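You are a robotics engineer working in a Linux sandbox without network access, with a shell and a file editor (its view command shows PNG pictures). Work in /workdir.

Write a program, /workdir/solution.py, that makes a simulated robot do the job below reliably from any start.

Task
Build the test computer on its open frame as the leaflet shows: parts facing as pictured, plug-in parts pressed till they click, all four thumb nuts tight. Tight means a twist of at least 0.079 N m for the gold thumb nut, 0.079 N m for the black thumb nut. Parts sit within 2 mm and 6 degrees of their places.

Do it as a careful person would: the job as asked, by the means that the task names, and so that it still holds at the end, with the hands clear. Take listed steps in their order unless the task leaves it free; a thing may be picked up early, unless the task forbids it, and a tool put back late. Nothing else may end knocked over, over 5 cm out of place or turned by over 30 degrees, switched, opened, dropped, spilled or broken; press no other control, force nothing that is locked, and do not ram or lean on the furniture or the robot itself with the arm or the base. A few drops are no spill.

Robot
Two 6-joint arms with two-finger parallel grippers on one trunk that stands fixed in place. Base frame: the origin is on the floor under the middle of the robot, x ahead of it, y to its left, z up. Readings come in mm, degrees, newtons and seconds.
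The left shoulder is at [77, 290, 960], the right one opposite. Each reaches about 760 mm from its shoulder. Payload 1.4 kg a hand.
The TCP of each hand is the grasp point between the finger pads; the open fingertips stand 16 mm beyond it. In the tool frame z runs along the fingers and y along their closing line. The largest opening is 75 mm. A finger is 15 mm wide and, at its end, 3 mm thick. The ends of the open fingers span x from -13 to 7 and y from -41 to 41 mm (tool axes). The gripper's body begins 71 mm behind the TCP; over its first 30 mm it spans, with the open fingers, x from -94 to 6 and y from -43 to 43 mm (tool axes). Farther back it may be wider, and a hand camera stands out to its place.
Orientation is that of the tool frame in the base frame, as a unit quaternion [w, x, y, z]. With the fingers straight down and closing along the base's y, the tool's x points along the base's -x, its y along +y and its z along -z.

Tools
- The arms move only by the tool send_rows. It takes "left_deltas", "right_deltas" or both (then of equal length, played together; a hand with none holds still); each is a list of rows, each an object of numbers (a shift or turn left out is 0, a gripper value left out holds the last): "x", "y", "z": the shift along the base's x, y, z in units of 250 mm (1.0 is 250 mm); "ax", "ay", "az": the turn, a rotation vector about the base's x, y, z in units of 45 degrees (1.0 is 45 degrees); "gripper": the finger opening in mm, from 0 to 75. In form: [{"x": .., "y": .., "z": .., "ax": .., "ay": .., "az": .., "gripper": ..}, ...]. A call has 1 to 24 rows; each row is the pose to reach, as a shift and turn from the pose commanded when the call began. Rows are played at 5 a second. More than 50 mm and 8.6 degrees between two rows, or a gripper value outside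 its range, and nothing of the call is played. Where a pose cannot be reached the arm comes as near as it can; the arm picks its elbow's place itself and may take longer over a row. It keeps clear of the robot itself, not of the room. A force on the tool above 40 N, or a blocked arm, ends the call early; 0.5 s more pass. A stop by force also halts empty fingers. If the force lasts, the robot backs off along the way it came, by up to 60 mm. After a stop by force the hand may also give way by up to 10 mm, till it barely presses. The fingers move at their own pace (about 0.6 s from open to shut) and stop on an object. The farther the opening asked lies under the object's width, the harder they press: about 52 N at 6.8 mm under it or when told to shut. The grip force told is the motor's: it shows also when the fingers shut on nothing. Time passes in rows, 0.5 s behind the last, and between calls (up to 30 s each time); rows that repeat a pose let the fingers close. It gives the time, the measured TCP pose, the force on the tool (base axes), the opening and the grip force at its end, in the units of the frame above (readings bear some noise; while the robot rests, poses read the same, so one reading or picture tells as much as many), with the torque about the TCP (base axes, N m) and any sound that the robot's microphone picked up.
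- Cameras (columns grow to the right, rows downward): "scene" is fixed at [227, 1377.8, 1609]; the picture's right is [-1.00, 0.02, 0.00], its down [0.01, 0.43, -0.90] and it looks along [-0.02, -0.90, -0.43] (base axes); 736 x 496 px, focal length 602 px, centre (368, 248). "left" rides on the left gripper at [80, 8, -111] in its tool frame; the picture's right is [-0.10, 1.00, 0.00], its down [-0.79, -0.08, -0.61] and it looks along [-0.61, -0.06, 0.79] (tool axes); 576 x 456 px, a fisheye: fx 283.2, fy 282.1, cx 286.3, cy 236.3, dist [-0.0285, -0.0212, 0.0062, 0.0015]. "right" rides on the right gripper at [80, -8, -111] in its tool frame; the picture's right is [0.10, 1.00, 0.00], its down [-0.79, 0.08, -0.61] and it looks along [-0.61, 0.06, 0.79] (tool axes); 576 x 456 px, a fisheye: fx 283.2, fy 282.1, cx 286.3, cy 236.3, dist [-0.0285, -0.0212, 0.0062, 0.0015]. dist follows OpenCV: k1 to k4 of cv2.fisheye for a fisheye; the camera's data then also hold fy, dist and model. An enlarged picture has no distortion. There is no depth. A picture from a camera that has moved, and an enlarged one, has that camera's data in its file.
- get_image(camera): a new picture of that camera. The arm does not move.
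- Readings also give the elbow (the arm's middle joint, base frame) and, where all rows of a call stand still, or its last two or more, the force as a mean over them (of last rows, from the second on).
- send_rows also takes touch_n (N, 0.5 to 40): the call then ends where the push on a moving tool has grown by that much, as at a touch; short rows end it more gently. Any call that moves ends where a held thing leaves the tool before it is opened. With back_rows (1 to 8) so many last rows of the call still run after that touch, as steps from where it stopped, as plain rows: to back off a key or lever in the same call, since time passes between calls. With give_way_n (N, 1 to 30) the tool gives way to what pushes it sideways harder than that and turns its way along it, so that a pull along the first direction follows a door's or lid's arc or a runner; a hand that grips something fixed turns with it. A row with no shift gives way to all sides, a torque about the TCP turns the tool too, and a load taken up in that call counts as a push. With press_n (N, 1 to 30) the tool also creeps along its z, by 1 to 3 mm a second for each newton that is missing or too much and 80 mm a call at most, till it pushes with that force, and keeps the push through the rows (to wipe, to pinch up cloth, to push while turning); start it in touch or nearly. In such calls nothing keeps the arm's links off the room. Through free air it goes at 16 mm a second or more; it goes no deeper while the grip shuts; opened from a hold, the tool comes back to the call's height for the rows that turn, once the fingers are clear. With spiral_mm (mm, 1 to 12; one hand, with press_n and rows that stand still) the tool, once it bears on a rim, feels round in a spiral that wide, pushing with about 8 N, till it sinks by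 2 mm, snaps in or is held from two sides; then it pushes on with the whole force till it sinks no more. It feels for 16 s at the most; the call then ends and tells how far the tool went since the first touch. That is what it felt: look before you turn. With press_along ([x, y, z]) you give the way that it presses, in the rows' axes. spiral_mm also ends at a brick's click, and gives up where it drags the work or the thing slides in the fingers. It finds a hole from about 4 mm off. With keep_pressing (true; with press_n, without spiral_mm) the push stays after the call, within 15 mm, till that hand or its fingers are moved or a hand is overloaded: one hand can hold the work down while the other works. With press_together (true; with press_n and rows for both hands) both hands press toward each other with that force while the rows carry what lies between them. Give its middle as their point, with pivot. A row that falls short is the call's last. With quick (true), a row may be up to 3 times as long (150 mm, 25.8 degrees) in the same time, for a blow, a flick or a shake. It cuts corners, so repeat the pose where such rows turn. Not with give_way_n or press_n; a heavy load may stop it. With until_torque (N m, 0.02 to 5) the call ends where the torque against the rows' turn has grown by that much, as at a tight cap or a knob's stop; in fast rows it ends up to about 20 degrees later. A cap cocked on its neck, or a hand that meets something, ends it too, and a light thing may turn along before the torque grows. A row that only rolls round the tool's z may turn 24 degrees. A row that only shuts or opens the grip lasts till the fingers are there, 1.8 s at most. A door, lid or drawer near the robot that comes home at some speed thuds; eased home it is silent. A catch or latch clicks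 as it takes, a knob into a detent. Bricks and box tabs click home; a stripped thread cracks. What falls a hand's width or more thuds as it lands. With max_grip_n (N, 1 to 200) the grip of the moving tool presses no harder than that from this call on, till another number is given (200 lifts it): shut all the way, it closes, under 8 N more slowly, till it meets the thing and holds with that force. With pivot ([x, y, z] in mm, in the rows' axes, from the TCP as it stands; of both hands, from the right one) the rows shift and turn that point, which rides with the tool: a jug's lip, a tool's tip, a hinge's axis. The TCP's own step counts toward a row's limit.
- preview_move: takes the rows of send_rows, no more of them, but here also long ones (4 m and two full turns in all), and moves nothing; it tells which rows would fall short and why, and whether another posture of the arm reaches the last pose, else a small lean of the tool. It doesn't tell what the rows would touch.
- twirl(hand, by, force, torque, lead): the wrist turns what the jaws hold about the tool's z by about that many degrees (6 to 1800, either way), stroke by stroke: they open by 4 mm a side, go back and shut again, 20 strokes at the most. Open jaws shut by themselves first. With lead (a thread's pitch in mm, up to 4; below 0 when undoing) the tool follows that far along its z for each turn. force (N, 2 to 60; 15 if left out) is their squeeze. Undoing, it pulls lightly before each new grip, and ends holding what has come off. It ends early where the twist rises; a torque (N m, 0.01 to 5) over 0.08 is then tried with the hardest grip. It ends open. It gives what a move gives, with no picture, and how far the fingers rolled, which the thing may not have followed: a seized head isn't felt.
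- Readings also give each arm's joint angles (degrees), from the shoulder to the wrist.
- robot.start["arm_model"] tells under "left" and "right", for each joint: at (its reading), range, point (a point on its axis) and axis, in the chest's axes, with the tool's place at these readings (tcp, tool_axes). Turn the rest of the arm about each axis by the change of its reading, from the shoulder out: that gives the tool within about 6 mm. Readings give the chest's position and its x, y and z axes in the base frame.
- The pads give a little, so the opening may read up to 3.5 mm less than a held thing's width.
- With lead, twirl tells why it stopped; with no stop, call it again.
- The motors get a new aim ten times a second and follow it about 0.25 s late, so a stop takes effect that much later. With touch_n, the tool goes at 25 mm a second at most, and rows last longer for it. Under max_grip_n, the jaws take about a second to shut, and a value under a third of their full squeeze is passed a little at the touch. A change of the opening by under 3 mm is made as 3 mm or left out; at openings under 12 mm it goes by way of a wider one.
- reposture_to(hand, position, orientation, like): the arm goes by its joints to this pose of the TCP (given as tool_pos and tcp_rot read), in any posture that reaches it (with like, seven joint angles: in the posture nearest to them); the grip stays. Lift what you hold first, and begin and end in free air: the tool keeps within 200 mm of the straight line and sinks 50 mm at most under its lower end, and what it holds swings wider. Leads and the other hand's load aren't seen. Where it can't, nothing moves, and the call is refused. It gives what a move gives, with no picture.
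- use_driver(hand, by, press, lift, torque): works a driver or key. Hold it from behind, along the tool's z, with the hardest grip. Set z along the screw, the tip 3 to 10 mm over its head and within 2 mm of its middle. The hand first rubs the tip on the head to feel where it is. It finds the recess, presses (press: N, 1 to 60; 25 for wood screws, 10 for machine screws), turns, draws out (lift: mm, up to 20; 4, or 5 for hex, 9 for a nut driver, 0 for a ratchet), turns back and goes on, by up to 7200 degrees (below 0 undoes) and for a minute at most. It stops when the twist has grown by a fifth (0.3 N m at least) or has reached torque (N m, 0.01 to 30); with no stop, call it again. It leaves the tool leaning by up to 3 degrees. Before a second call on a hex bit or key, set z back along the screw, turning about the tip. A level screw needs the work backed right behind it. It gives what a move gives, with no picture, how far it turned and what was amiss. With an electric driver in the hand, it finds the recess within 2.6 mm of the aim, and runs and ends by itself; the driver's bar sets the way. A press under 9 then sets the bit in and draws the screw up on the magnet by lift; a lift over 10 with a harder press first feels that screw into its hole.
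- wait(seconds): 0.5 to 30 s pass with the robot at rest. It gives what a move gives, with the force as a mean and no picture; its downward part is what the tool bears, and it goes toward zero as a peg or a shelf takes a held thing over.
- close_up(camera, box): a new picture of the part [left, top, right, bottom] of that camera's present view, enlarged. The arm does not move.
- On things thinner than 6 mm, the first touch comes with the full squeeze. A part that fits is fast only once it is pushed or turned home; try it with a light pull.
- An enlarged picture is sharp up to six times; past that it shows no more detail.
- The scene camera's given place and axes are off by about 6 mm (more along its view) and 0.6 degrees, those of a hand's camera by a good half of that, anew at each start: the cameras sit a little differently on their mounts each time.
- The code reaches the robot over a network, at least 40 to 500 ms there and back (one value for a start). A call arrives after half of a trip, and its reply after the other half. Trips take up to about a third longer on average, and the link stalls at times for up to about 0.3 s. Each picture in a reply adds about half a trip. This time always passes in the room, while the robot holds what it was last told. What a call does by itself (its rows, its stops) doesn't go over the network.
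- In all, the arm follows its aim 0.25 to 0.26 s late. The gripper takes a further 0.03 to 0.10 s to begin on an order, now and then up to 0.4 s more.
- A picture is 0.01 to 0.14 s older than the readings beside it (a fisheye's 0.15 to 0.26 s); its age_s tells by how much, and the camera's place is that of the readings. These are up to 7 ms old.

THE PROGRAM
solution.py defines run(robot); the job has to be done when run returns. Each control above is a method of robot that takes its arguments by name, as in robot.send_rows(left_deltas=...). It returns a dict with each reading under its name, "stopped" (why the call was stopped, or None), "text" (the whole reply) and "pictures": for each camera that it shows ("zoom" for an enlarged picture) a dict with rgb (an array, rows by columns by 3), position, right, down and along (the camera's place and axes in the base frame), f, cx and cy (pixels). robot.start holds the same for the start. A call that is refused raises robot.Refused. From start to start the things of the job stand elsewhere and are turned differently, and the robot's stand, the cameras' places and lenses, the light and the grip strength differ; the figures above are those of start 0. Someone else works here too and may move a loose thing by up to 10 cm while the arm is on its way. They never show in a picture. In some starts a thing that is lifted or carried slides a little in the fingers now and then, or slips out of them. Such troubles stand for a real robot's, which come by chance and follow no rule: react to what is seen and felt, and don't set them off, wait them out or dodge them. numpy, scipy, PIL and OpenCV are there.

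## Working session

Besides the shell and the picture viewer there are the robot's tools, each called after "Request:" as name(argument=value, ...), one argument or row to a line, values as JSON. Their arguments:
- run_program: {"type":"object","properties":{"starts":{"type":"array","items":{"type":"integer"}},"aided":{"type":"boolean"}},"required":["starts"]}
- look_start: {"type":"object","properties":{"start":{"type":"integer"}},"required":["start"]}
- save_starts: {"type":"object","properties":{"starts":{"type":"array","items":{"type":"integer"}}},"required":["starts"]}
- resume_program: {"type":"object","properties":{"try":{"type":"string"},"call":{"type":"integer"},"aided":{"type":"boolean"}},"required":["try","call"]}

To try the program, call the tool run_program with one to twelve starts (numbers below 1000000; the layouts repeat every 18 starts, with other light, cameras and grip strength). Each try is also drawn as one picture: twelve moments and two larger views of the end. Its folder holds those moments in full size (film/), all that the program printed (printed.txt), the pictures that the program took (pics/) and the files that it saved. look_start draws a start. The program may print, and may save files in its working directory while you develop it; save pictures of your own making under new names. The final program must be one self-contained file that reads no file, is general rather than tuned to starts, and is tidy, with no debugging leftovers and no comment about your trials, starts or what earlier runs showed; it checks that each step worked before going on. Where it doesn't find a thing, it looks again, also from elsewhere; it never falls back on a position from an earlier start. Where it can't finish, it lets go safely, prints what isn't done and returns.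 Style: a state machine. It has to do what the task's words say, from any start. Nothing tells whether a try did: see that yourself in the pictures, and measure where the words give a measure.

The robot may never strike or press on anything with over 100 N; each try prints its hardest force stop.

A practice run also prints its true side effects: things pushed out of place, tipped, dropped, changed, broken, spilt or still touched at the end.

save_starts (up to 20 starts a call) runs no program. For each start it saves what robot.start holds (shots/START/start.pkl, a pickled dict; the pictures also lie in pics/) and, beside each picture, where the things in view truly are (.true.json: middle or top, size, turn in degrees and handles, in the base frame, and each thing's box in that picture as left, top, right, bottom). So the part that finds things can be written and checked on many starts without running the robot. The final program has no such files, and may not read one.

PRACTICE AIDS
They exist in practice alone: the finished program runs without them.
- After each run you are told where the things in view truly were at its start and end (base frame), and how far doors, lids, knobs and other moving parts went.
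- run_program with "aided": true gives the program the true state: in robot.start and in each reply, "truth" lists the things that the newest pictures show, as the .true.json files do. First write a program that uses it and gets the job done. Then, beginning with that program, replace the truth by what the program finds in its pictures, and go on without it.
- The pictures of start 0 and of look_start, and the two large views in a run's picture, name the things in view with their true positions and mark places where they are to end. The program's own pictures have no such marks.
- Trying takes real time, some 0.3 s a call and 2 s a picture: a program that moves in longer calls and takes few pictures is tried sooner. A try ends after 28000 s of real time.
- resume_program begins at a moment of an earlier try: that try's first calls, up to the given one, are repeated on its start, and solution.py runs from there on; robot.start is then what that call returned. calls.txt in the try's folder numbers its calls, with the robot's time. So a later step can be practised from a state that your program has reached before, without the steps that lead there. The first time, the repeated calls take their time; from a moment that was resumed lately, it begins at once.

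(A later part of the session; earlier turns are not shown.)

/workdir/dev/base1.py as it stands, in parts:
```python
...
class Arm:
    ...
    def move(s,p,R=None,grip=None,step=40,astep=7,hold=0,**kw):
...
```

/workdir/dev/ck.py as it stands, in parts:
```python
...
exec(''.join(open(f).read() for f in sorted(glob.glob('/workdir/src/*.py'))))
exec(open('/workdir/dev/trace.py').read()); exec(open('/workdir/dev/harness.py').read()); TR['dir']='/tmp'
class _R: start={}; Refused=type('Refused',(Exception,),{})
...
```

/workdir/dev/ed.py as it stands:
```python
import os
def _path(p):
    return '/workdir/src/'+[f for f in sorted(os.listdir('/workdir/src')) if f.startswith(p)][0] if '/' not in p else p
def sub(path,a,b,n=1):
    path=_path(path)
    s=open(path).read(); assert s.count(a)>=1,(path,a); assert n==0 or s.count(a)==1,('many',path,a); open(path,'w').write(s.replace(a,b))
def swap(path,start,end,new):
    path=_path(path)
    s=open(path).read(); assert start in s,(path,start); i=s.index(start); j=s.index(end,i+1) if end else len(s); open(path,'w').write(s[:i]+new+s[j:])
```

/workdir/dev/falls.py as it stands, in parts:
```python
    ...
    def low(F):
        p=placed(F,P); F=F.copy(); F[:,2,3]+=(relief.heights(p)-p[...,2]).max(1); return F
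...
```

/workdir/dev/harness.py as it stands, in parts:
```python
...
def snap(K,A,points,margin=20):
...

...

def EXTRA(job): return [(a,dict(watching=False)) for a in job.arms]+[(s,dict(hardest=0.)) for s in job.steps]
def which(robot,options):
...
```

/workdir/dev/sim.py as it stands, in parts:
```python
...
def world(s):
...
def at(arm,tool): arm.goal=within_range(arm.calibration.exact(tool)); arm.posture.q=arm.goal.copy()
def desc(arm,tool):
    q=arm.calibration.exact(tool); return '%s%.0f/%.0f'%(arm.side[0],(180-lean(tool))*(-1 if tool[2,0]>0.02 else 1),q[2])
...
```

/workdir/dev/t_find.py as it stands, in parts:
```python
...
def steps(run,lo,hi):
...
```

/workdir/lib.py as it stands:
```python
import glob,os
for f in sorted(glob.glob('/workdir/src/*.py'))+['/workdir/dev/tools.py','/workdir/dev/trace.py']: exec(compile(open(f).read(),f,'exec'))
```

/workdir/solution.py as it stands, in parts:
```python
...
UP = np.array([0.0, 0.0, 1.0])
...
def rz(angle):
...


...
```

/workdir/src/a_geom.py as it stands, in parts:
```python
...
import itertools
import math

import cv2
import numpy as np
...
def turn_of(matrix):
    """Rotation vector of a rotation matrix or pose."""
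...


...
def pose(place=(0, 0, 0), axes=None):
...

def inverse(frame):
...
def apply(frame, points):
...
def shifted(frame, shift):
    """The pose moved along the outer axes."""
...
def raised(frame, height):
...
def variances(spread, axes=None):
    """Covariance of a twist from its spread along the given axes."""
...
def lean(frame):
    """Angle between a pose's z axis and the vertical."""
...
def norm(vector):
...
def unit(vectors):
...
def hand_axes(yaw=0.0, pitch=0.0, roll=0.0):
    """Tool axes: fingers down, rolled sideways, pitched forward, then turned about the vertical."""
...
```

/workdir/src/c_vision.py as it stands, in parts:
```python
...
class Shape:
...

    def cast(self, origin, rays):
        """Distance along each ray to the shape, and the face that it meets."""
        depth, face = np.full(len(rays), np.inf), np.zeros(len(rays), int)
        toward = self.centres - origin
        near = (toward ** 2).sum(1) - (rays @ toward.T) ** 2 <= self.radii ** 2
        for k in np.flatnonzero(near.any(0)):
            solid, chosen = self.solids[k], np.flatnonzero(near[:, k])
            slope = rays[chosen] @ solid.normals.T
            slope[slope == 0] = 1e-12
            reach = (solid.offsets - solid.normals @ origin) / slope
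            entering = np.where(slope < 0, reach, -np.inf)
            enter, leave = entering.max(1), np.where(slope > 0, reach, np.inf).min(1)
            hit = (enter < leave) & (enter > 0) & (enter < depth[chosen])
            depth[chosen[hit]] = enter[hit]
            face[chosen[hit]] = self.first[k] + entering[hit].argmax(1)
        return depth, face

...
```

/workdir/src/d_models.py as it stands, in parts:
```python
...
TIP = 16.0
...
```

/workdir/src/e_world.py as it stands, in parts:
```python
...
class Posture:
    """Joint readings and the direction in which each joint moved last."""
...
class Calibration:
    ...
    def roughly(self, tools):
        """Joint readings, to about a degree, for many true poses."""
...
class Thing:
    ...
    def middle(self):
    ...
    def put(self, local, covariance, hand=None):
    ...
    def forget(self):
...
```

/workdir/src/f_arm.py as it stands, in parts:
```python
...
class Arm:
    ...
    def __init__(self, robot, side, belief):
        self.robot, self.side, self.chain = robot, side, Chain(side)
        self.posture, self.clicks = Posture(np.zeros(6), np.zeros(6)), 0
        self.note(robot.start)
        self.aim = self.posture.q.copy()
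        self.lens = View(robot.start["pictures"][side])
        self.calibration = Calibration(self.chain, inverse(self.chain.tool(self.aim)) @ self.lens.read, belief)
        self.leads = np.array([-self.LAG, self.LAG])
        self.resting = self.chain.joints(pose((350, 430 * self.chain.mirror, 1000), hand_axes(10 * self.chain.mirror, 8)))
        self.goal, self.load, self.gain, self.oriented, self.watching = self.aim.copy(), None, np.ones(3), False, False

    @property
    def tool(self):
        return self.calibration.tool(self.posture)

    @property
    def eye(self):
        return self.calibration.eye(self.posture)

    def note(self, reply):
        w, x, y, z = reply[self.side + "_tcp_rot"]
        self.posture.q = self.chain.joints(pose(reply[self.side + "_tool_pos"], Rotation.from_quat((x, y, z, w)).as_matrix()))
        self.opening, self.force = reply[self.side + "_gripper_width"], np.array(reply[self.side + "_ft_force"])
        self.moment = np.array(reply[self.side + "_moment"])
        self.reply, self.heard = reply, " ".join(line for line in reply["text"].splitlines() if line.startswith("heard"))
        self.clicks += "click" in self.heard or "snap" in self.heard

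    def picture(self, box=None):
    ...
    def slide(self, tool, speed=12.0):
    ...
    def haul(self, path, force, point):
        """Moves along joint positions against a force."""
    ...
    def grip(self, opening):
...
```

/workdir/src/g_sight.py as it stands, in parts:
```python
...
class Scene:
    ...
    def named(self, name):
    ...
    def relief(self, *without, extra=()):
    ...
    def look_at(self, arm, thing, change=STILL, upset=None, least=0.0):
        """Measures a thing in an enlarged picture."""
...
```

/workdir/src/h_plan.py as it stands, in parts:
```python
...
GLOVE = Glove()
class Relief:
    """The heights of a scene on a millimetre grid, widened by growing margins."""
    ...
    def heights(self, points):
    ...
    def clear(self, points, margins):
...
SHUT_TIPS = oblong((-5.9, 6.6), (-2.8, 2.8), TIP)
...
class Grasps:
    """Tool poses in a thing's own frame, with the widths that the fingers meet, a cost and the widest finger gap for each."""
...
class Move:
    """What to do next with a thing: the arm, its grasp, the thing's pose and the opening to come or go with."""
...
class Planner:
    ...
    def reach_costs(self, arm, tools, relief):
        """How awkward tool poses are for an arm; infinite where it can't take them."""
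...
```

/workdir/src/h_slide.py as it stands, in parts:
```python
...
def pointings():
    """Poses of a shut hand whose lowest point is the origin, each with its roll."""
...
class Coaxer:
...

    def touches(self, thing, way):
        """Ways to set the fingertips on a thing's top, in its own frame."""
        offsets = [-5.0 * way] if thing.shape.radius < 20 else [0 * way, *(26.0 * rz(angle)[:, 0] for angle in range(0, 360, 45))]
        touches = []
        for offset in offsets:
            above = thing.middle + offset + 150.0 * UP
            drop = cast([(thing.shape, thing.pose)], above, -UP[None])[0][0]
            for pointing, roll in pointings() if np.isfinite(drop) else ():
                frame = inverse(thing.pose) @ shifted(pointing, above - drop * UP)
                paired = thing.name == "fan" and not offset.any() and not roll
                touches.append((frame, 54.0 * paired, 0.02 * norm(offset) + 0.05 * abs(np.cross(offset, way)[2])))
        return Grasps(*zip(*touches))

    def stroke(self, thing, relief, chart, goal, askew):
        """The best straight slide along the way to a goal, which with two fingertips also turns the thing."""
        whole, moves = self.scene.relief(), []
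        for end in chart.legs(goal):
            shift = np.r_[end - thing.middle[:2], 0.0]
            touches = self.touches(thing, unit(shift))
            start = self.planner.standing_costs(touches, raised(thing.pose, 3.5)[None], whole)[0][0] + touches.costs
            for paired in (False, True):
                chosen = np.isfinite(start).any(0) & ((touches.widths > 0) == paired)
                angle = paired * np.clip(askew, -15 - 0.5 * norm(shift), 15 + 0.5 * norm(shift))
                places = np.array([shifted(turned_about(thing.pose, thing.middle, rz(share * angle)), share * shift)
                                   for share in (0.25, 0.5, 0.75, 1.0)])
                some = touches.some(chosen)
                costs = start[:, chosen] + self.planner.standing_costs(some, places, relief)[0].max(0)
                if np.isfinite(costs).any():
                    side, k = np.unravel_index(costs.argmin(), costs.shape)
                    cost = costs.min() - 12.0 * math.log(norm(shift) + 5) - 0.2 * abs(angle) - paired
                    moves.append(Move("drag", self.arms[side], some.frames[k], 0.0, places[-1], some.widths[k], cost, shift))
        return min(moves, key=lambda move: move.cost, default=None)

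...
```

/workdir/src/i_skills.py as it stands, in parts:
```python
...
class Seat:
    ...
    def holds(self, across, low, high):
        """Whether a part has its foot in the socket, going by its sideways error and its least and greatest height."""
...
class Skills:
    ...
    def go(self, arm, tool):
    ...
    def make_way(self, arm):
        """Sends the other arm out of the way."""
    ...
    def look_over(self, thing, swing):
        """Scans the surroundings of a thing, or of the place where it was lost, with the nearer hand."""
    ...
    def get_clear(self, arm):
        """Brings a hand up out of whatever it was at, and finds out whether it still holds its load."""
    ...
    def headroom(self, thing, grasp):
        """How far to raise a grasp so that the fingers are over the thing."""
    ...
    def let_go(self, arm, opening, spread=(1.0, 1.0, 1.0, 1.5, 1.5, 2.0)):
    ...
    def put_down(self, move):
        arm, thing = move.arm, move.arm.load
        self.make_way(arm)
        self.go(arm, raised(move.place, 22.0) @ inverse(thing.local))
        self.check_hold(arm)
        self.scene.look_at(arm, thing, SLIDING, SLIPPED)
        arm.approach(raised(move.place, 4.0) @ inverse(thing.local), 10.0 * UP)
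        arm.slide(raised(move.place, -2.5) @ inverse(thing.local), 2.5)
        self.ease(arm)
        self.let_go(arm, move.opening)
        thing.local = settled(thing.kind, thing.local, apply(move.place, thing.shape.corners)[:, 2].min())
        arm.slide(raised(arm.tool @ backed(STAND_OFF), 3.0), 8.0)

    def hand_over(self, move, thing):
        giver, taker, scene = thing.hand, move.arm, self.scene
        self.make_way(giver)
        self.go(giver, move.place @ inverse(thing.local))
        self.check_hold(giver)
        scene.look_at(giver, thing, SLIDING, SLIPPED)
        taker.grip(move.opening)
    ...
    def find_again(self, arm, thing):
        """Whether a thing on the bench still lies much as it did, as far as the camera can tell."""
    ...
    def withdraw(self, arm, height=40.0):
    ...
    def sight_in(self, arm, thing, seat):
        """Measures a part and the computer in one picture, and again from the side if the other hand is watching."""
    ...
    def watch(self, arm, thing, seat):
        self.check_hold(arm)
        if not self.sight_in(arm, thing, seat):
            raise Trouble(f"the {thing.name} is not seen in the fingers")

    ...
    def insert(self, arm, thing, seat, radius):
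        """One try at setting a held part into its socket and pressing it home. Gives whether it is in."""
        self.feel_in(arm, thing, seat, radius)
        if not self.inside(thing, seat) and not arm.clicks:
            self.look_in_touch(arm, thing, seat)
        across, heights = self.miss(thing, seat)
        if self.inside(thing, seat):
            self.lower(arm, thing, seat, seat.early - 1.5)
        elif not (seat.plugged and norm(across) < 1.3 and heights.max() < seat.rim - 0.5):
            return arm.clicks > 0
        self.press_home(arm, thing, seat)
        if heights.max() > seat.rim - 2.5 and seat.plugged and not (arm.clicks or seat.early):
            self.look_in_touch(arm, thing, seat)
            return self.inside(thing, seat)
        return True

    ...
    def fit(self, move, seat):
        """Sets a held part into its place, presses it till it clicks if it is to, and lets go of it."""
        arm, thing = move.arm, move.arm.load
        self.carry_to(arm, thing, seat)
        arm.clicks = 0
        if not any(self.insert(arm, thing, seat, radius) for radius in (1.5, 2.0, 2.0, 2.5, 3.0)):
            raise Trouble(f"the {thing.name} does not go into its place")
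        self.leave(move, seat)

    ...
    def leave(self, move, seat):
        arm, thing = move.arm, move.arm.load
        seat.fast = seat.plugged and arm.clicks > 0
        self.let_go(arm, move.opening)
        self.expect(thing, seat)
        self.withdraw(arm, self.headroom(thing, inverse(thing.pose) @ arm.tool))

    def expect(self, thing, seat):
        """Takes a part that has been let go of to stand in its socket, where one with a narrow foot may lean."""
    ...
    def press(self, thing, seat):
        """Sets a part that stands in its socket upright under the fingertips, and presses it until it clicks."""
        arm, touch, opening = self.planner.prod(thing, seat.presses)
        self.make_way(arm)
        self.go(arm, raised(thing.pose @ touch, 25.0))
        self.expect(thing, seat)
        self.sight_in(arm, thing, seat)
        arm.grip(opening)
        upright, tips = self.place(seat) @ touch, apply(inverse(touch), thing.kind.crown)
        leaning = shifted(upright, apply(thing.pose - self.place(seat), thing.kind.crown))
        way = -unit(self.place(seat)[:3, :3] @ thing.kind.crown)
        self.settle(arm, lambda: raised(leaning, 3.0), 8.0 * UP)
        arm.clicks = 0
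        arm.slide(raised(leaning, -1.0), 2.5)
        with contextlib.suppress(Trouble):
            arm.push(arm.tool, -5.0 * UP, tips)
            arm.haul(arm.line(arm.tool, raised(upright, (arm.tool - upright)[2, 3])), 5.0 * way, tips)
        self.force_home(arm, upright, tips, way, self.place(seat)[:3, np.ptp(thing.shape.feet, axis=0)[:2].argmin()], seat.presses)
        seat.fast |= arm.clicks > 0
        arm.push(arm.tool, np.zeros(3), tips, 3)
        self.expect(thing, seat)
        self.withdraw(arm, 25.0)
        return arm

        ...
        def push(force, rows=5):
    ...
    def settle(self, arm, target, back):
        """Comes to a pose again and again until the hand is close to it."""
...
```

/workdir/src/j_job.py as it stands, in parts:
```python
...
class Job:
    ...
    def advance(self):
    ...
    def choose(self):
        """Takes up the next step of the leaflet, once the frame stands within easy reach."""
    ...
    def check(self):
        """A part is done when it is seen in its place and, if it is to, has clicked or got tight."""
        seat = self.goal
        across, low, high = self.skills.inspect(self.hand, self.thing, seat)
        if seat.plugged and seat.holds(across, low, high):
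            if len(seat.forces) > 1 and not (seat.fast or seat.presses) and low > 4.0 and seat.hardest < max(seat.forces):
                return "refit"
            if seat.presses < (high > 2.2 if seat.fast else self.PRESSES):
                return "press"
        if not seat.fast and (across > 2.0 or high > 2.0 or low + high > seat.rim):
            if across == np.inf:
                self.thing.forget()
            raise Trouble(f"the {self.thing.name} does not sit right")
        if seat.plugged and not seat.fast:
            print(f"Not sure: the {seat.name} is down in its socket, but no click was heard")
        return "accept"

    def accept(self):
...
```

```bash
cd /workdir && cat > /tmp/e19b.py <<'EOF'
exec(open('/workdir/dev/ed.py').read())
sub('c_','''    def cast(self, origin, rays):
        """Distance along each ray to the shape, and the face that it meets."""''','''    @property
    def feet(self):
        return self.corners[self.corners[:, 2] < self.low[2] + 0.5]

    def cast(self, origin, rays):
        """Distance along each ray to the shape, and the face that it meets."""''')
sub('f_','self.posture, self.clicks = Posture(np.zeros(6), np.zeros(6)), 0','self.posture, self.clicked = Posture(np.zeros(6), np.zeros(6)), False')
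sub('f_','''        self.clicks += "click" in self.heard or "snap" in self.heard
''','''        for sound in re.findall("click|snap|pop", self.heard):
            self.clicked = sound != "pop"
''')
sub('a_','import math\n','import math\nimport re\n')
sub('i_','''        self.expect(thing, seat)
        self.sight_in(arm, thing, seat)
        arm.grip(opening)''','''        self.sight_in(arm, thing, seat)
        arm.grip(opening)''')
sub('i_','''        seat.fast = seat.plugged and arm.clicks > 0
        self.let_go(arm, move.opening)
        self.expect(thing, seat)
        self.withdraw(arm, self.headroom(thing, inverse(thing.pose) @ arm.tool))
''','''        self.let_go(arm, move.opening)
        self.retire(arm, thing, seat, self.headroom(thing, inverse(thing.pose) @ arm.tool))

    def retire(self, arm, thing, seat, height):
        """Draws a hand back from a part, which is fast if it has clicked and not popped out again."""
        seat.fast = seat.plugged and arm.clicked
        self.expect(thing, seat)
        self.withdraw(arm, height)
        seat.fast &= arm.clicked
''')
sub('i_','''        seat.fast |= arm.clicks > 0
        arm.push(arm.tool, np.zeros(3), tips, 3)
        self.expect(thing, seat)
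        self.withdraw(arm, 25.0)
''','''        arm.push(arm.tool, np.zeros(3), tips, 3)
        self.retire(arm, thing, seat, 25.0)
''')
s=open('/workdir/src/i_skills.py').read()
s=s.replace('arm.clicks = 0','arm.clicked = False').replace('arm.clicks > 0','arm.clicked').replace('arm.clicks','arm.clicked')
open('/workdir/src/i_skills.py','w').write(s)
sub('j_','''        if seat.plugged and seat.holds(across, low, high):
            if len(seat.forces) > 1 and not (seat.fast or seat.presses) and low > 4.0 and seat.hardest < max(seat.forces):
                return "refit"
            if seat.presses < (high > 2.2 if seat.fast else self.PRESSES):
                return "press"
''','''        if seat.plugged and not seat.fast and seat.holds(across, low, high) and seat.presses < self.PRESSES:
            weak = seat.forces and seat.hardest < max(seat.forces)
            return "refit" if weak and low > 4.0 and not seat.presses else "press"
''')
sub('/workdir/dev/harness.py',"[(a,dict(watching=False)) for a in job.arms]+[(s,dict(hardest=0.)) for s in job.steps]","[(a,dict(watching=False,clicked=False)) for a in job.arms]+[(s,dict(hardest=0.,turned=0.)) for s in job.steps]")
EOF
python3 /tmp/e19b.py && grep -n "clicks" src/*.py dev/sim.py dev/fake.py dev/falls.py dev/trace.py; cat dev/sim.py; cat sims.sh
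```

```text
src/i_skills.py:506:        """Presses a held part ever harder, until it clicks or the arm has no more to give."""
src/i_skills.py:515:        """Sets a held part into its place, presses it till it clicks if it is to, and lets go of it."""
src/i_skills.py:552:        """Sets a part that stands in its socket upright under the fingertips, and presses it until it clicks."""
"""ideal execution of the whole plan in a true layout: sim.py N.. """
exec(open('/workdir/lib.py').read())
import json,sys
TR['quiet']=True
NAMES={'bare mainboard':'mainboard','black thumb nut':'black nut','gold thumb nut':'gold nut','chipset heat sink':'heat sink','contact frame':'contact frame','cooler fan':'fan','open test frame':'frame','start button module':'button','tower cooler':'cooler'}
MORE={4:[('gold nut',621,83)],6:[('gold nut',627,28),('gold nut',635,197)],8:[('gold nut',748,117),('black nut',735,46)]}
def truth(s):
    seen={}
    for c in ('scene','left','right'):
        for t in json.load(open(f'/workdir/shots/{s}/pics/000_{c}.true.json'))['things']: seen[(t['name'],tuple(t['centre']))]=t
    return list(seen.values())
class R0:
    Refused=type('Refused',(Exception,),{})
def world(s):
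    R=R0(); R.start=pickle.load(open(f'/workdir/shots/{s}/start.pkl','rb')); job=Job(R); S=job.scene; T=truth(s)
    B=[t for t in T if 'mainboard' in t['name']][0]['centre']; Z=np.zeros((6,6))
    S.bench.put(pose((B[0],B[1],740)),Z)
    for th,(n,st,_) in zip(S.things,STORED): th.put(S.bench.pose@st,Z)
    for t in T:
        n=NAMES.get(t['name'])
        if n in(None,'mainboard'): continue
        th=[x for x in S.named(n) if x.local is None or 'nut' not in n]
        if not th: continue
        th=th[0]; A=rz(t['yaw']+90)@ry(-t['tilt']); mid=(-16,0,53) if n=='cooler' else th.shape.middle
        P=pose(np.array(t['centre'])-A@mid,A)
        if n=='frame' or 'nut' in n or n=='heat sink': P[2,3]=740 if t['centre'][2]-t['size'][2]/2<742 else 744
        th.put(P,Z)
    for n,x,y in MORE.get(s,()):
        th=[x for x in S.named(n) if x.local is None]
        if th: th[0].put(pose((x,y,740)),Z)
    k=0
    for th in S.things:
        if th.local is None: print('  (missing',th.name,')'); th.put(pose((B[0]-150+40*k,B[1]+135,740))@th.kind.rests[0],Z); k+=1
    for a in S.arms: a.oriented=True; a.goal=a.resting.copy(); a.posture.q=a.resting.copy(); a.opening=75.
    job.state='choose'; job.lookouts=99
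    return job
LAND=lambda th,F:F
def at(arm,tool): arm.goal=within_range(arm.calibration.exact(tool)); arm.posture.q=arm.goal.copy()
def desc(arm,tool):
    q=arm.calibration.exact(tool); return '%s%.0f/%.0f'%(arm.side[0],(180-lean(tool))*(-1 if tool[2,0]>0.02 else 1),q[2])
def play(job,verbose=True,only=None):
    S=job.scene; K=job.skills; Z=np.zeros((6,6)); out=[]; n=0
    def goto(arm,tool,opening=None):
        o=S.arms[arm is S.arms[0]]
        if opening is not None: arm.opening=opening
        if o.load is None: o.goal=o.resting.copy(); o.posture.q=o.resting.copy()
        K.planner.way(arm,within_range(arm.calibration.exact(tool))); at(arm,tool)
    while job.steps and n<400:
        st,m,th=job.state,job.move,job.thing; n+=1
        try:
            if st in('choose','arrange','coax','make_room'):
                t=time.time(); job.state=getattr(job,st)(); t=time.time()-t
                if t>8: out.append('[%s %.0fs]'%(st,t))
                continue
            job.state='choose'
            if st=='pick':
                goto(m.arm,th.pose@m.grasp@backed(55),m.opening); out.append('\n  %s(%.0f): pick w%.0f %s'%(th.name,m.cost,m.width,desc(m.arm,th.pose@m.grasp)))
                at(m.arm,raised(th.pose@m.grasp,35)); th.put(inverse(m.grasp),Z,m.arm); th.width=m.arm.opening=m.width; m.arm.load=th
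            elif st=='put_down' or st=='deliver' and isinstance(job.goal,Aside):
                goto(m.arm,raised(m.place,22)@m.grasp); out.append('down@%d,%d l%.0f %s'%(*m.place[:2,3],lean(m.place),desc(m.arm,m.place@m.grasp))); th.put(settled(th.kind,m.place,apply(m.place,th.shape.corners)[:,2].min()),Z); m.arm.load=None; at(m.arm,m.place@m.grasp@backed(55))
            elif st=='hand_over':
                g=th.hand; goto(g,m.place@inverse(th.local)); out.append('over %s -> w%.0f %s'%(desc(g,m.place@inverse(th.local)),m.width,desc(m.arm,m.place@m.grasp)))
                goto(m.arm,m.place@m.grasp@pose((0,0,-55)),m.opening); at(m.arm,m.place@m.grasp); g.load=None; th.put(inverse(m.grasp),Z,m.arm); m.arm.load=th; th.width=m.arm.opening=m.width
                at(g,g.tool@pose((0,0,-55))); K.planner.way(g,g.resting); g.goal=g.resting.copy(); g.posture.q=g.resting.copy()
            elif st=='deliver':
                seat=job.goal; seat.local=inverse(S.computer.pose)@m.place; goto(m.arm,raised(m.place,seat.rim+16)@m.grasp); out.append('SEAT %s gap%.0f'%(desc(m.arm,m.place@m.grasp),(m.opening-m.width)/2))
                if seat.plugged: out.append('%.0fN'%m.arm.strength(m.arm.calibration.exact(m.place@m.grasp),inverse(m.grasp)[:3,3]))
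                if False:
                    o=K.other(m.arm); p=K.planner.vantage(o,th)
                    if p is None: out.append('NOWIT')
                    else: E=o.chain.tool(p[-1])@o.calibration.mount; o.lens.eye=E; out.append('wit%.1f/%.1f'%(abs(E[:3,2]@m.arm.tool[:3,1]),S.exposure(o.lens,th)))
                th.put(m.place,Z); m.arm.load=None; at(m.arm,raised(m.place@m.grasp,50))
                if seat.screwed: _,e,a=max((K.strokes(x,th,seat) for x in S.arms),key=lambda o:o[0]); out.append('stroke%d tilt%.0f'%(a,180-lean(e)))
                elif seat.plugged:
                    try: a,g,o=K.planner.prod(th,0); out.append('prod '+desc(a,th.pose@g)+'o%d=%.0fN'%(o,a.strength(a.calibration.exact(th.pose@g),(0,0,TIP))))
                    except Trouble: out.append('NOPROD')
                K.join(th,seat); job.steps.pop(0); job.coaxings=0
            elif st=='draw': S.computer.put(m.place,Z); out.append('draw%d'%norm(m.shift))
            elif st=='drag':
                goto(m.arm,raised(th.pose@m.grasp,30),m.opening); out.append('\n  drag %s %s o%d %s'%(th.name,m.shift[:2].round(),m.opening,desc(m.arm,th.pose@m.grasp))); th.put(LAND(th,m.place),Z); at(m.arm,raised(m.place@m.grasp,45))
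            elif st=='shove':
                goto(m.arm,raised(th.pose@m.grasp,40),0.); out.append('\n  shove %s at %s by %s turn %.0f %s c%.0f'%(th.name,apply(m.grasp,(0,0,TIP)).round(),m.shift[:2].round(),turn_of(m.place@inverse(th.pose))[2],desc(m.arm,th.pose@m.grasp),m.cost)); at(m.arm,raised(shifted(th.pose@m.grasp,m.shift),60)); th.put(m.place,Z)
            elif st=='tip_up':
                tools=m.place@tipping_path(m.grasp)[0]; out.append('tip@%d,%d h%d flip%d %s'%(*(m.place-S.bench.pose)[:2,3],heading(m.place),m.grasp,desc(m.arm,tools[0]))); goto(m.arm,raised(tools[0],40),m.opening)
                th.put(m.place@pose((8.5,0,40),rz(0 if th.pose[2,0]>0 else 180)),Z); at(m.arm,raised(tools[-1],45))
            else: raise Trouble('state '+st)
        except Trouble as e:
            out.append('\n  !!! %s %s: %s'%(st,job.thing and job.thing.name,e)); job.state='choose'; job.coaxings=0
            if job.pulls: job.pulls=0; continue
            seat=job.steps.pop(0)
            for a in S.arms:
                a.load=None; a.goal=a.resting.copy(); a.posture.q=a.resting.copy()
            if job.thing in S.things: K.join(job.thing,seat)
    return ' '.join(out)
if __name__=='__main__':
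    for s in map(int,sys.argv[1:]):
        t=time.time(); job=world(s); txt=play(job); open('/tmp/sim%d.txt'%s,'w').write('L%d %.0fs frame@%s\n%s\n'%(s,time.time()-t,job.scene.computer.pose[:2,3].round(),txt))
#!/bin/bash
# shows only the unusual lines of the plan tests
for s in $@; do python3 - $s <<'PY'
import sys,re
L=open('/tmp/sim%s.txt'%sys.argv[1]).read().split('\n'); print(L[0])
out=[]
for l in L[1:]:
    m=re.match(r'\s*([a-z ]+)\((\d+)\)',l)
    if l.strip() and (not m or int(m.group(2))>=8 or 'NOPROD' in l or m.group(1) in('cooler','fan')): out.append(l.strip())
print('   '+'\n   '.join(out).replace('\n   drag',' | drag'))
PY
done
```

```bash
cd /workdir && cat > /tmp/e19c.py <<'EOF'
exec(open('/workdir/dev/ed.py').read())
swap('h_slide','    def touches(self, thing, way):','    def stroke(self','''    def touches(self, thing, way):
        """Ways to set the fingertips on a thing's top, in its own frame. Those of a flat hand find little hold there."""
        offsets = [-5.0 * way] if thing.shape.radius < 20 else [0 * way, *(26.0 * rz(angle)[:, 0] for angle in range(0, 360, 45))]
        touches = list(self.rakes(thing, way))
        for offset in offsets:
            above = thing.middle + offset + 150.0 * UP
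            drop = cast([(thing.shape, thing.pose)], above, -UP[None])[0][0]
            for pointing, roll in pointings() if np.isfinite(drop) else ():
                frame = inverse(thing.pose) @ shifted(pointing, above - drop * UP)
                paired = thing.name == "fan" and not offset.any() and not roll
                cost = 0.02 * norm(offset) + 0.05 * abs(np.cross(offset, way)[2]) + 15.0 * (lean(pointing) < 145)
                touches.append((frame, 54.0 * paired, cost))
        return Grasps(*zip(*touches))

    def rakes(self, thing, way):
        """Ways to lay the shut fingers of a flat hand over a thing's far edge."""
        own, line = Relief([(thing.shape, thing.pose)]), thing.middle - np.outer(np.arange(thing.shape.radius), way)
        edge = line[own.heights(line) > own.heights(line).max() - 1.0][-1]
        for pointing, _ in pointings():
            ahead = unit(pointing[:3, 2] * (1, 1, 0) + 1e-6 * way)
            if lean(pointing) < 145 and ahead @ way < -0.88:
                tool = shifted(pointing, edge + 8.0 * ahead)
                points = GLOVE.at(tool[None], np.zeros(1))[0]
                yield inverse(thing.pose) @ raised(tool, (own.heights(points) - points[:, 2]).max()), 0.0, 1.0

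''')
EOF
python3 /tmp/e19c.py && export OMP_NUM_THREADS=1 && nproc && (for s in 2 3 8 17 15 9; do timeout 560 python3 dev/sim.py $s > /tmp/o$s.txt 2>&1 & done; wait) ; tail -3 /tmp/o{2,3,8,17,15,9}.txt | cut -c1-200; ./sims.sh 2 3 8 17 15 9
```

```text
1
L2 252s frame@[482.   1.]
   [arrange 16s]
   processor(11): pick w40 l15/96 SEAT l15/46 gap5 | drag black nut [-50.  37.] o0 l55/30 [choose 11s]
   black nut(18): pick w14 l45/52 [choose 10s] SEAT l45/86 gap7 stroke230 tilt10
   cooler(26): pick w37 r28/93 [choose 23s] over r-56/112 -> w36 l64/132 [choose 28s] SEAT l-30/82 gap7 15N prod l20/47o0=22N
   fan(11): pick w25 r15/53 SEAT r15/53 gap7 24N prod l20/52o0=26N
   button(11): pick w16 l30/97 SEAT l30/65 gap7 19N prod r0/77o0=41N
   card(13): pick w17 r30/90 [choose 16s] SEAT r30/55 gap7 15N prod l0/49o50=31N
L3 289s frame@[481. 148.]
   [arrange 13s]
   contact frame(8): pick w18 l22/113 SEAT l0/80 gap7
   power module(12): pick w8 r30/121 SEAT r30/48 gap7 18N prod l0/62o17=32N
   memory(10): pick w7 l30/58 SEAT l30/107 gap3 27N prod l0/87o46=49N [choose 24s]
   cooler(18): pick w37 r2/58 [choose 26s] over r68/138 -> w36 l66/108 SEAT l0/69 gap7 30N prod l10/57o30=33N | drag fan [   3. -117.] o54 r0/101 [coax 8s] | drag fan [ 40. -15.] o54 r0/104 tip@-167,-654 h90 flip-90 r20/80 [choose 34s]
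   fan(27): pick w25 r45/150 [choose 30s] over r46/104 -> w25 l-34/102 SEAT l-15/61 gap7 32N prod l10/73o28=36N | drag button [-43.  -5.] o0 l45/51
   button(20): pick w16 l45/58 down@450,420 l21 l-24/73
   drive(11): pick w7 r30/80 SEAT r30/60 gap7 17N prod l20/66o0=20N [choose 17s]
   card(42): pick w17 r15/60 [choose 9s] over r58/136 -> w50 l43/94 over l-61/99 -> w17 r-60/105 over r47/113 -> w17 l-60/115 SEAT l0/61 gap7 37N prod l0/73o50=32N
L8 259s frame@[488.  12.]
   [arrange 14s] | drag gold nut [-73.   3.] o0 l55/44 [choose 11s]
   gold nut(19): pick w14 l45/63 [choose 9s] SEAT l45/68 gap7 stroke240 tilt0
   processor(11): pick w40 l15/96 SEAT l15/46 gap5
   heat sink(11): pick w20 r30/128 SEAT r30/57 gap7 18N prod l0/60o0=32N [choose 10s]
   black nut(22): pick w14 r15/63 [choose 9s] down@440,-140 l21 r-11/105
   black nut(8): pick w14 l30/61 SEAT l30/83 gap7 stroke230 tilt10 | drag black nut [-40.  19.] o0 l64/31 | drag black nut [-20.  10.] o0 l45/57 [choose 11s]
   black nut(18): pick w14 l45/53 [choose 11s] SEAT l45/74 gap7 stroke160 tilt20
   cooler(25): pick w37 r28/99 [choose 27s] over r-56/112 -> w36 l64/132 SEAT l-30/80 gap7 15N prod l20/50o0=21N
   fan(11): pick w25 r30/54 SEAT r30/60 gap7 20N prod l20/53o0=26N
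   button(11): pick w16 l15/100 SEAT l15/40 gap7 23N prod r0/73o0=40N
   card(16): pick w17 r30/90 [choose 17s] SEAT r30/46 gap7 15N prod l0/48o50=31N
L17 265s frame@[433.  56.]
   [arrange 16s] | drag fan [14. 36.] o54 r0/94 [coax 9s] | drag fan [ 5. 95.] o54 l0/89 [coax 8s] | drag fan [22. 33.] o54 l0/103 tip@-167,-104 h90 flip0 l-20/73 draw35 draw65 draw50 | drag black nut [-33.  26.] o0 l64/55 [choose 14s]
   black nut(19): pick w14 r45/53 [choose 12s] SEAT r45/99 gap7 stroke230 tilt10
   cooler(31): pick w37 r77/96 [choose 29s] over r-53/81 -> w36 l67/114 SEAT l-15/95 gap7 18N prod l10/61o30=33N
   fan(5): pick w25 l0/104 SEAT l0/73 gap7 39N prod l10/73o28=36N
   button(20): pick w16 l-30/90 down@470,-90 l21 l39/68
   card(15): pick w17 r30/108 [choose 16s] SEAT r30/47 gap7 15N prod l0/84o50=40N
L15 302s frame@[438.  37.]
   [arrange 19s] | drag black nut [-120.    6.] o0 r30/73
   cooler(21): pick w3 r45/96 [choose 25s] SEAT r45/79 gap3 18N prod l10/52o30=32N | drag fan [-36. -70.] o0 r55/53 | drag fan [-30. -60.] o0 r45/51 | drag fan [-20. -70.] o0 r-30/31 | drag fan [-30. -30.] o0 r30/53 | drag fan [-40. -10.] o0 r30/58 | drag fan [-125.    0.] o54 r30/52 | drag fan [-55.   5.] o54 r0/72 tip@-111,-654 h90 flip-90 r20/60 [choose 34s]
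   fan(21): pick w25 r0/80 [choose 16s] down@430,-420 l0 r0/102
   fan(7): pick w25 r15/100 SEAT r15/56 gap7 26N prod l10/67o28=35N | drag button [-10.  38.] o0 r30/56 | drag button [-5. 40.] o0 r30/60 | drag button [-40.  10.] o0 r30/54 | drag button [-85.   0.] o0 r30/62
   button(35): pick w16 r0/48 down@407,-422 l90 r0/103
   button(19): pick w16 r-30/120 down@400,-430 l21 r39/120
   card(21): pick w17 r45/125 SEAT r45/59 gap7 14N prod l0/74o50=35N
L9 340s frame@[501.  75.]
   button(8): pick w16 l0/67 down@490,409 l90 l0/76 draw65 draw65 draw35
   mainboard(8): pick w27 l15/54 SEAT l15/70 gap7
   gold nut(10): pick w14 l30/115 SEAT l30/56 gap7 stroke130 tilt40
   processor(8): pick w40 l15/96 SEAT l15/62 gap5
   heat sink(11): pick w20 l30/121 SEAT l30/70 gap7 17N prod l10/51o0=19N
   black nut(8): pick w14 l30/88 SEAT l30/66 gap7 stroke130 tilt30
   power module(16): pick w8 r15/104 down@439,-70 l0 r15/84
   memory(22): pick w7 r45/90 [choose 10s] SEAT r45/57 gap3 13N prod l0/61o46=26N [choose 12s]
   memory(25): pick w7 r45/93 [choose 15s] SEAT r45/48 gap3 12N prod l0/63o46=26N [choose 29s]
   cooler(35): pick w37 l60/35 [choose 25s] over l-80/134 -> w36 r-69/156 SEAT r30/53 gap7 16N prod l-10/53o30=23N | drag fan [ 28. -17.] o0 r45/65 | drag fan [ 10. -40.] o0 r55/34 | drag fan [ -5. -40.] o0 r-55/51 | drag fan [-30. -30.] o0 r-30/30 | drag fan [-45. -15.] o0 r-30/51 | drag fan [-125.    0.] o0 r-30/60 | drag fan [-90.   5.] o54 r15/64 tip@-159,-654 h90 flip-90 r20/59 [choose 29s]
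   fan(32): pick w25 r45/148 [choose 16s] over r46/104 -> w25 l56/105 [choose 9s] SEAT l45/107 gap7 13N prod l10/52o0=26N
   button(21): pick w16 l-15/65 down@450,320 l21 l54/149
   drive(21): pick w7 r60/126 [choose 13s] over r36/102 -> w7 l-45/98 SEAT l-15/58 gap7 34N prod l0/65o24=40N
   card(74): pick w17 r30/63 over r-41/76 -> w50 l28/67 over l64/88 -> w17 r75/135 SEAT r60/34 gap7 13N prod l20/46o0=15Ntail: option used in invalid context -- 3
```

```bash
cd /workdir && cat > dev/x_drag.py <<'EOF'
def x_drag(K,move,thing,force):
    arm,tips=move.arm,np.array([0.,0.,TIP])
    K.make_way(arm); arm.grip(move.opening); K.go(arm,raised(thing.pose@move.grasp,30.))
    if not K.find_again(arm,thing): print('XD not found'); return
    before=thing.pose.copy(); m0=thing.middle
    K.settle(arm,lambda:raised(thing.pose@move.grasp,4.),10.*UP)
    arm.slide(raised(thing.pose@move.grasp,-1.),2.5)
    arm.push(arm.tool,-force*UP,tips)
    print('XD touch',(arm.tool-thing.pose@move.grasp)[:3,3].round(1),arm.force)
    start=arm.tool; end=shifted(start,move.shift)
    arm.haul(arm.line(start,end),force*(.45*unit(move.shift)-UP),tips)
    print('XD tips moved',(apply(arm.tool,tips)-apply(start,tips)).round(1),arm.force)
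    snap(K,arm,apply(thing.pose,thing.shape.corners))
    arm.push(arm.tool,np.zeros(3),tips); K.withdraw(arm,45.)
    thing.put(shifted(before,.5*move.shift),variances((8,8,1.,1.5,1.5,10)))
    if not K.scene.look_at(arm,thing,least=.4): print('XD lost'); thing.forget(); return
    print('XD RESULT moved',(thing.middle-m0).round(1),'turn',turn_of(thing.pose@inverse(before)).round(0),'asked',move.shift.round(1))
def x_touch(K,arm,thing,pitch,roll,opening,inset):
    way=unit((arm.chain.base-thing.middle)*(1,1,0)); own=Relief([(thing.shape,thing.pose)])
    line=thing.middle+np.outer(np.arange(0,80,.5),way*np.sign(inset))
    edge=line[own.heights(line)>own.heights(line).max()-1.5][-1]; edge[2]=own.heights(edge); opts=[]
    for swing,sign in itertools.product((0,10,-10,20,-20),(1,-1)):
        axes=hand_axes(math.degrees(math.atan2(-way[1],-way[0]))+swing,pitch)@rz(roll*sign)
        if opening: anchor=axes@(.3,np.sign(axes[2,1])*opening/2,TIP)
        else: t=SHUT_TIPS@axes.T; anchor=t[t[:,2]<t[:,2].min()+.3].mean(0)
        tool=pose(edge-inset*way-anchor,axes)
        if inset<0:
            tool=shifted(tool,2*inset*way*1.0-0*way) if False else pose(edge+inset*way-anchor,axes); P=GLOVE.at(tool[None],np.zeros(1))[0]; tool=raised(tool,(own.heights(P)-P[:,2]).max())
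        tools=np.array([raised(tool,4),raised(tool,30),shifted(tool,15*way+4*UP)])
        c=K.planner.reach_costs(arm,tools[[0,2]],K.scene.relief()).max()+abs(swing)/10
        P=GLOVE.at(tools,np.full(3,float(opening)))
        if np.isfinite(c) and K.scene.relief(thing).clear(P,GLOVE.extras).all(): opts.append((c,len(opts),tool))
    if not opts: return None
    return Move('drag',arm,inverse(thing.pose)@min(opts)[2],0.,None,float(opening),0.,15.*way)
def x_per(xy,computer):
    job=JOB[0]; K=job.skills
    while job.state in('choose','search'):
        if job.state=='choose' and job.choose()!='search': break
        job.state='search'; job.advance()
    job.state='choose'
    fan=job.scene.named('fan')[0]
    if fan.local is None or lean(fan.pose)<60: return {}
    arm=job.arms[1]
    for v in [(55,90,0,15,6),(55,90,20,6,4),(55,60,0,15,6),(55,90,20,6,7),(55,90,0,15,11),(45,90,24,8,5),(45,0,0,15,6),(45,90,0,15,6),(55,90,0,-8,5),(45,0,0,15,11)]:
        try:
            if fan.local is None: K.look_over(fan,0)
            if fan.local is None: break
            m=x_touch(K,arm,fan,*v[:4]); print('XD variant',v,'fan at',fan.middle.round(),'dist %.0f'%norm((fan.middle-arm.chain.base)[:2]),m and 'ok')
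            if m: x_drag(K,m,fan,v[4])
        except (Trouble,job.robot.Refused) as e:
            print('XD trouble',e); K.get_clear(arm)
    return {}
OPT.update(per=x_per,patience=5,cap=5600)
EOF
cat > /tmp/t_x.py <<'EOF'
exec(open('/workdir/dev/sim.py').read().split("if __name__")[0])
OPT={}; JOB=[None]
exec(open('/workdir/dev/x_drag.py').read())
job=world(15); K=job.skills; fan=job.scene.named('fan')[0]; arm=job.arms[1]
for back in (0,40,80):
  for v in [(55,90,0,15,6),(55,90,20,6,4),(55,60,0,15,6),(45,90,24,8,5),(45,0,0,15,6),(45,90,0,15,6),(55,90,0,-8,5)]:
    m=x_touch(K,arm,fan,*v[:4]); print(back,v,m and (desc(arm,fan.pose@m.grasp),(apply(fan.pose@m.grasp,(0,0,TIP))-fan.middle).round()))
  fan.local=shifted(fan.local,(-40,-5,0))
print([(t.name,t.middle.round()) for t in job.scene.things if t.middle[0]>600 and t.middle[1]<0])
EOF
python3 /tmp/t_x.py; cat mk.py
```

```text
0 (55, 90, 0, 15, 6) None
0 (55, 90, 20, 6, 4) None
0 (55, 60, 0, 15, 6) None
0 (45, 90, 24, 8, 5) None
0 (45, 0, 0, 15, 6) None
0 (45, 90, 0, 15, 6) None
0 (55, 90, 0, -8, 5) None
40 (55, 90, 0, 15, 6) None
40 (55, 90, 20, 6, 4) None
40 (55, 60, 0, 15, 6) None
40 (45, 90, 24, 8, 5) None
40 (45, 0, 0, 15, 6) None
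40 (45, 90, 0, 15, 6) None
40 (55, 90, 0, -8, 5) None
80 (55, 90, 0, 15, 6) None
80 (55, 90, 20, 6, 4) None
80 (55, 60, 0, 15, 6) None
80 (45, 90, 24, 8, 5) None
80 (45, 0, 0, 15, 6) None
80 (45, 90, 0, 15, 6) None
80 (55, 90, 0, -8, 5) None
[('fan', array([ 671., -195.,  752.])), ('button', array([ 680., -193.,  748.]))]
#!/usr/bin/env python3
"""mk.py [dev script] -> solution.py (with trace + harness); mk.py final -> clean build"""
import sys,glob,re
src=''.join(open(f).read() for f in sorted(glob.glob('/workdir/src/*.py')))
if sys.argv[1]=='final':
    out=re.sub(r'(?m)^\s*trace\(.*\)\n','',src)
else:
    out=src+'\n'+open('/workdir/dev/trace.py').read()+open('/workdir/dev/harness.py').read()+open(sys.argv[1]).read()
    for a in sys.argv[2:]: out+='\n'+a
compile(out,'solution.py','exec'); open('/workdir/solution.py','w').write(out)
```

```bash
cd /workdir && cat > /tmp/t_x.py <<'EOF'
exec(open('/workdir/dev/sim.py').read().split("if __name__")[0])
OPT={}; JOB=[None]
exec(open('/workdir/dev/x_drag.py').read().replace("        if np.isfinite(c) and","        if swing==0 and sign==1: print('   ',c,K.scene.relief(thing).clear(P,GLOVE.extras),tool[:3,3].round(),arm.calibration.roughly(tool).round())\n        if np.isfinite(c) and"))
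job=world(15); K=job.skills; fan=job.scene.named('fan')[0]; arm=job.arms[1]
print([(t.name,t.middle.round()) for t in job.scene.things if t.middle[0]>600 and t.middle[1]<0])
for back in (0,):
  for v in [(55,90,0,15,6),(55,90,20,6,4),(55,60,0,15,6),(45,90,24,8,5),(45,0,0,15,6),(45,90,0,15,6),(55,90,0,-8,5)]:
    m=x_touch(K,arm,fan,*v[:4]); print(back,v,m and (desc(arm,fan.pose@m.grasp),(apply(fan.pose@m.grasp,(0,0,TIP))-fan.middle).round()))
EOF
python3 /tmp/t_x.py; ls shots/15/pics
```

```text
[('fan', array([ 791., -180.,  752.])), ('button', array([ 680., -193.,  748.]))]
    1.079248539469206 [False  True False] [ 750. -187.  776.] [ 5. 76. 53. -4. 86. 87.]
0 (55, 90, 0, 15, 6) None
    0.6785703232463701 [False False False] [ 734. -190.  765.] [  5.  73.  62. -10.  86.  87.]
0 (55, 90, 20, 6, 4) None
    2.4865972264357428 [False False False] [ 752. -191.  778.] [ 5. 78. 43.  3. 87. 58.]
0 (55, 60, 0, 15, 6) None
    2.071311677103976 [False False False] [ 735. -189.  767.] [ 5. 77. 46. 12. 87. 87.]
0 (45, 90, 24, 8, 5) None
    inf [False False False] [ 755. -186.  780.] [ 9. 88.  3. 37. 90.  0.]
0 (45, 0, 0, 15, 6) None
    8.878842352749409 [ True  True False] [ 752. -187.  778.] [ 5. 86. 26. 24. 87. 87.]
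0 (45, 90, 0, 15, 6) None
    inf [ True  True  True] [ 832. -174.  773.] [ 5. 95. -7. 22. 87. 88.]
0 (55, 90, 0, -8, 5) None
000_left.json
000_left.png
000_left.true.json
000_right.json
000_right.png
000_right.true.json
000_scene.json
000_scene.png
000_scene.true.json
```

```bash
cd /workdir && cat > /tmp/t_x.py <<'EOF'
exec(open('/workdir/dev/sim.py').read().split("if __name__")[0])
OPT={}; JOB=[None]
exec(open('/workdir/dev/x_drag.py').read().replace("        if np.isfinite(c) and","        if swing==0: R_=K.scene.relief(thing); h=R_.heights(P[0]); k=(h-P[0][:,2]).argmax(); print('   ',sign,round(c,1),R_.clear(P,GLOVE.extras),P[0][k].round(),h[k].round(),GLOVE.points[k].round())\n        if np.isfinite(c) and"))
job=world(15); K=job.skills; fan=job.scene.named('fan')[0]; arm=job.arms[1]
print([(t.name,t.middle.round()) for t in job.scene.things if t.middle[0]>500 and t.middle[1]<0])
for back in (0,):
  for v in [(55,90,0,15,6),(55,90,20,6,4)]:
    m=x_touch(K,arm,fan,*v[:4]); print(back,v,m and (desc(arm,fan.pose@m.grasp),(apply(fan.pose@m.grasp,(0,0,TIP))-fan.middle).round()))
EOF
python3 /tmp/t_x.py
```

```text
[('drive', array([ 545., -273.,  794.])), ('card', array([ 565., -330.,  783.])), ('cooler', array([ 599., -180.,  798.])), ('fan', array([ 791., -180.,  752.])), ('button', array([ 680., -193.,  748.])), ('black nut', array([ 555., -111.,  747.]))]
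    1 1.1 [False  True False] [ 629. -140.  834.] 850.0 [  66.  -20. -123.]
    -1 1.1 [False False False] [ 626. -162.  827.] 850.0 [ -44.   30. -124.]
0 (55, 90, 0, 15, 6) None
    1 0.7 [False False False] [ 630. -217.  792.] 850.0 [ -10.  -43. -101.]
    -1 0.7 [False False False] [ 629. -213.  792.] 850.0 [   7.   43. -101.]
0 (55, 90, 20, 6, 4) None
```

```bash
cd /workdir && cat > /tmp/t_x.py <<'EOF'
exec(open('/workdir/dev/sim.py').read().split("if __name__")[0])
OPT={}; JOB=[None]
exec(open('/workdir/dev/x_drag.py').read())
job=world(15); K=job.skills; fan=job.scene.named('fan')[0]; arm=job.arms[1]
for n in ('cooler','black nut'):
    for t in job.scene.named(n): job.scene.things.remove(t)
for back in (0,20,40):
  for v in [(55,90,0,15,6),(55,90,20,6,4),(55,60,0,15,6),(45,90,24,8,5),(45,0,0,15,6),(45,90,0,15,6),(55,90,0,-8,5)]:
    m=x_touch(K,arm,fan,*v[:4]); print(back,v,m and (desc(arm,fan.pose@m.grasp),(apply(fan.pose@m.grasp,(0,0,TIP))-fan.middle).round()))
  fan.local=shifted(fan.local,(-15,-3,0))
EOF
python3 /tmp/t_x.py
```

```text
0 (55, 90, 0, 15, 6) ('r55/53', array([-28.,  -5.,  15.]))
0 (55, 90, 20, 6, 4) ('r55/65', array([-44.,  -8.,   4.]))
0 (55, 60, 0, 15, 6) ('r55/43', array([-26.,  -9.,  17.]))
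0 (45, 90, 24, 8, 5) ('r45/46', array([-45.,  -7.,   4.]))
0 (45, 0, 0, 15, 6) None
0 (45, 90, 0, 15, 6) ('r45/36', array([-28.,  -5.,  14.]))
0 (55, 90, 0, -8, 5) None
20 (55, 90, 0, 15, 6) ('r55/62', array([-28.,  -5.,  15.]))
20 (55, 90, 20, 6, 4) ('r55/73', array([-44.,  -7.,   4.]))
20 (55, 60, 0, 15, 6) ('r55/55', array([-26.,  -9.,  17.]))
20 (45, 90, 24, 8, 5) ('r45/56', array([-45.,  -8.,   4.]))
20 (45, 0, 0, 15, 6) None
20 (45, 90, 0, 15, 6) ('r45/44', array([-28.,  -5.,  14.]))
20 (55, 90, 0, -8, 5) None
40 (55, 90, 0, 15, 6) ('r55/70', array([-28.,  -4.,  15.]))
40 (55, 90, 20, 6, 4) None
40 (55, 60, 0, 15, 6) ('r55/63', array([-26.,  -9.,  17.]))
40 (45, 90, 24, 8, 5) None
40 (45, 0, 0, 15, 6) None
40 (45, 90, 0, 15, 6) ('r45/55', array([-28.,  -4.,  14.]))
40 (55, 90, 0, -8, 5) None
```

```bash
cd /workdir && python3 - <<'EOF'
s=open('dev/x_drag.py').read()
i=s.index('def x_per'); 
s=s[:i]+'''DONE=[]
def x_hook(job):
    K=job.skills
    if DONE or job.state!='choose' or not job.steps or job.steps[0].name!='fan': return False
    DONE.append(1)
    fan=job.scene.named('fan')[0]
    if fan.local is None or lean(fan.pose)<60: return False
    arm=job.arms[1]
    for v in [(55,90,0,15,6),(55,90,20,6,4),(45,90,24,8,5),(55,60,0,15,6),(55,90,20,6,7),(55,90,0,15,11),(45,90,0,15,6),(45,60,0,15,6),(45,0,0,15,6),(55,90,0,-8,5),(45,0,0,15,11)]:
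        try:
            if fan.local is None: K.look_over(fan,0)
            if fan.local is None: break
            m=x_touch(K,arm,fan,*v[:4]); print('XD variant',v,'fan at',fan.middle.round(),'dist %.0f'%norm((fan.middle-arm.chain.base)[:2]),m and 'ok')
            if m: x_drag(K,m,fan,v[4])
        except (Trouble,job.robot.Refused) as e:
            print('XD trouble',e); K.get_clear(arm)
        except Exception as e:
            import traceback; traceback.print_exc(file=sys.stdout)
    return False
OPT.update(until=x_hook,patience=5,cap=5600)
'''
open('dev/x_drag.py','w').write(s)
EOF
./mk.py dev/go.py "$(cat dev/x_drag.py)" && python3 -c "import ast;ast.parse(open('solution.py').read())"
```

```text
(no output)
```

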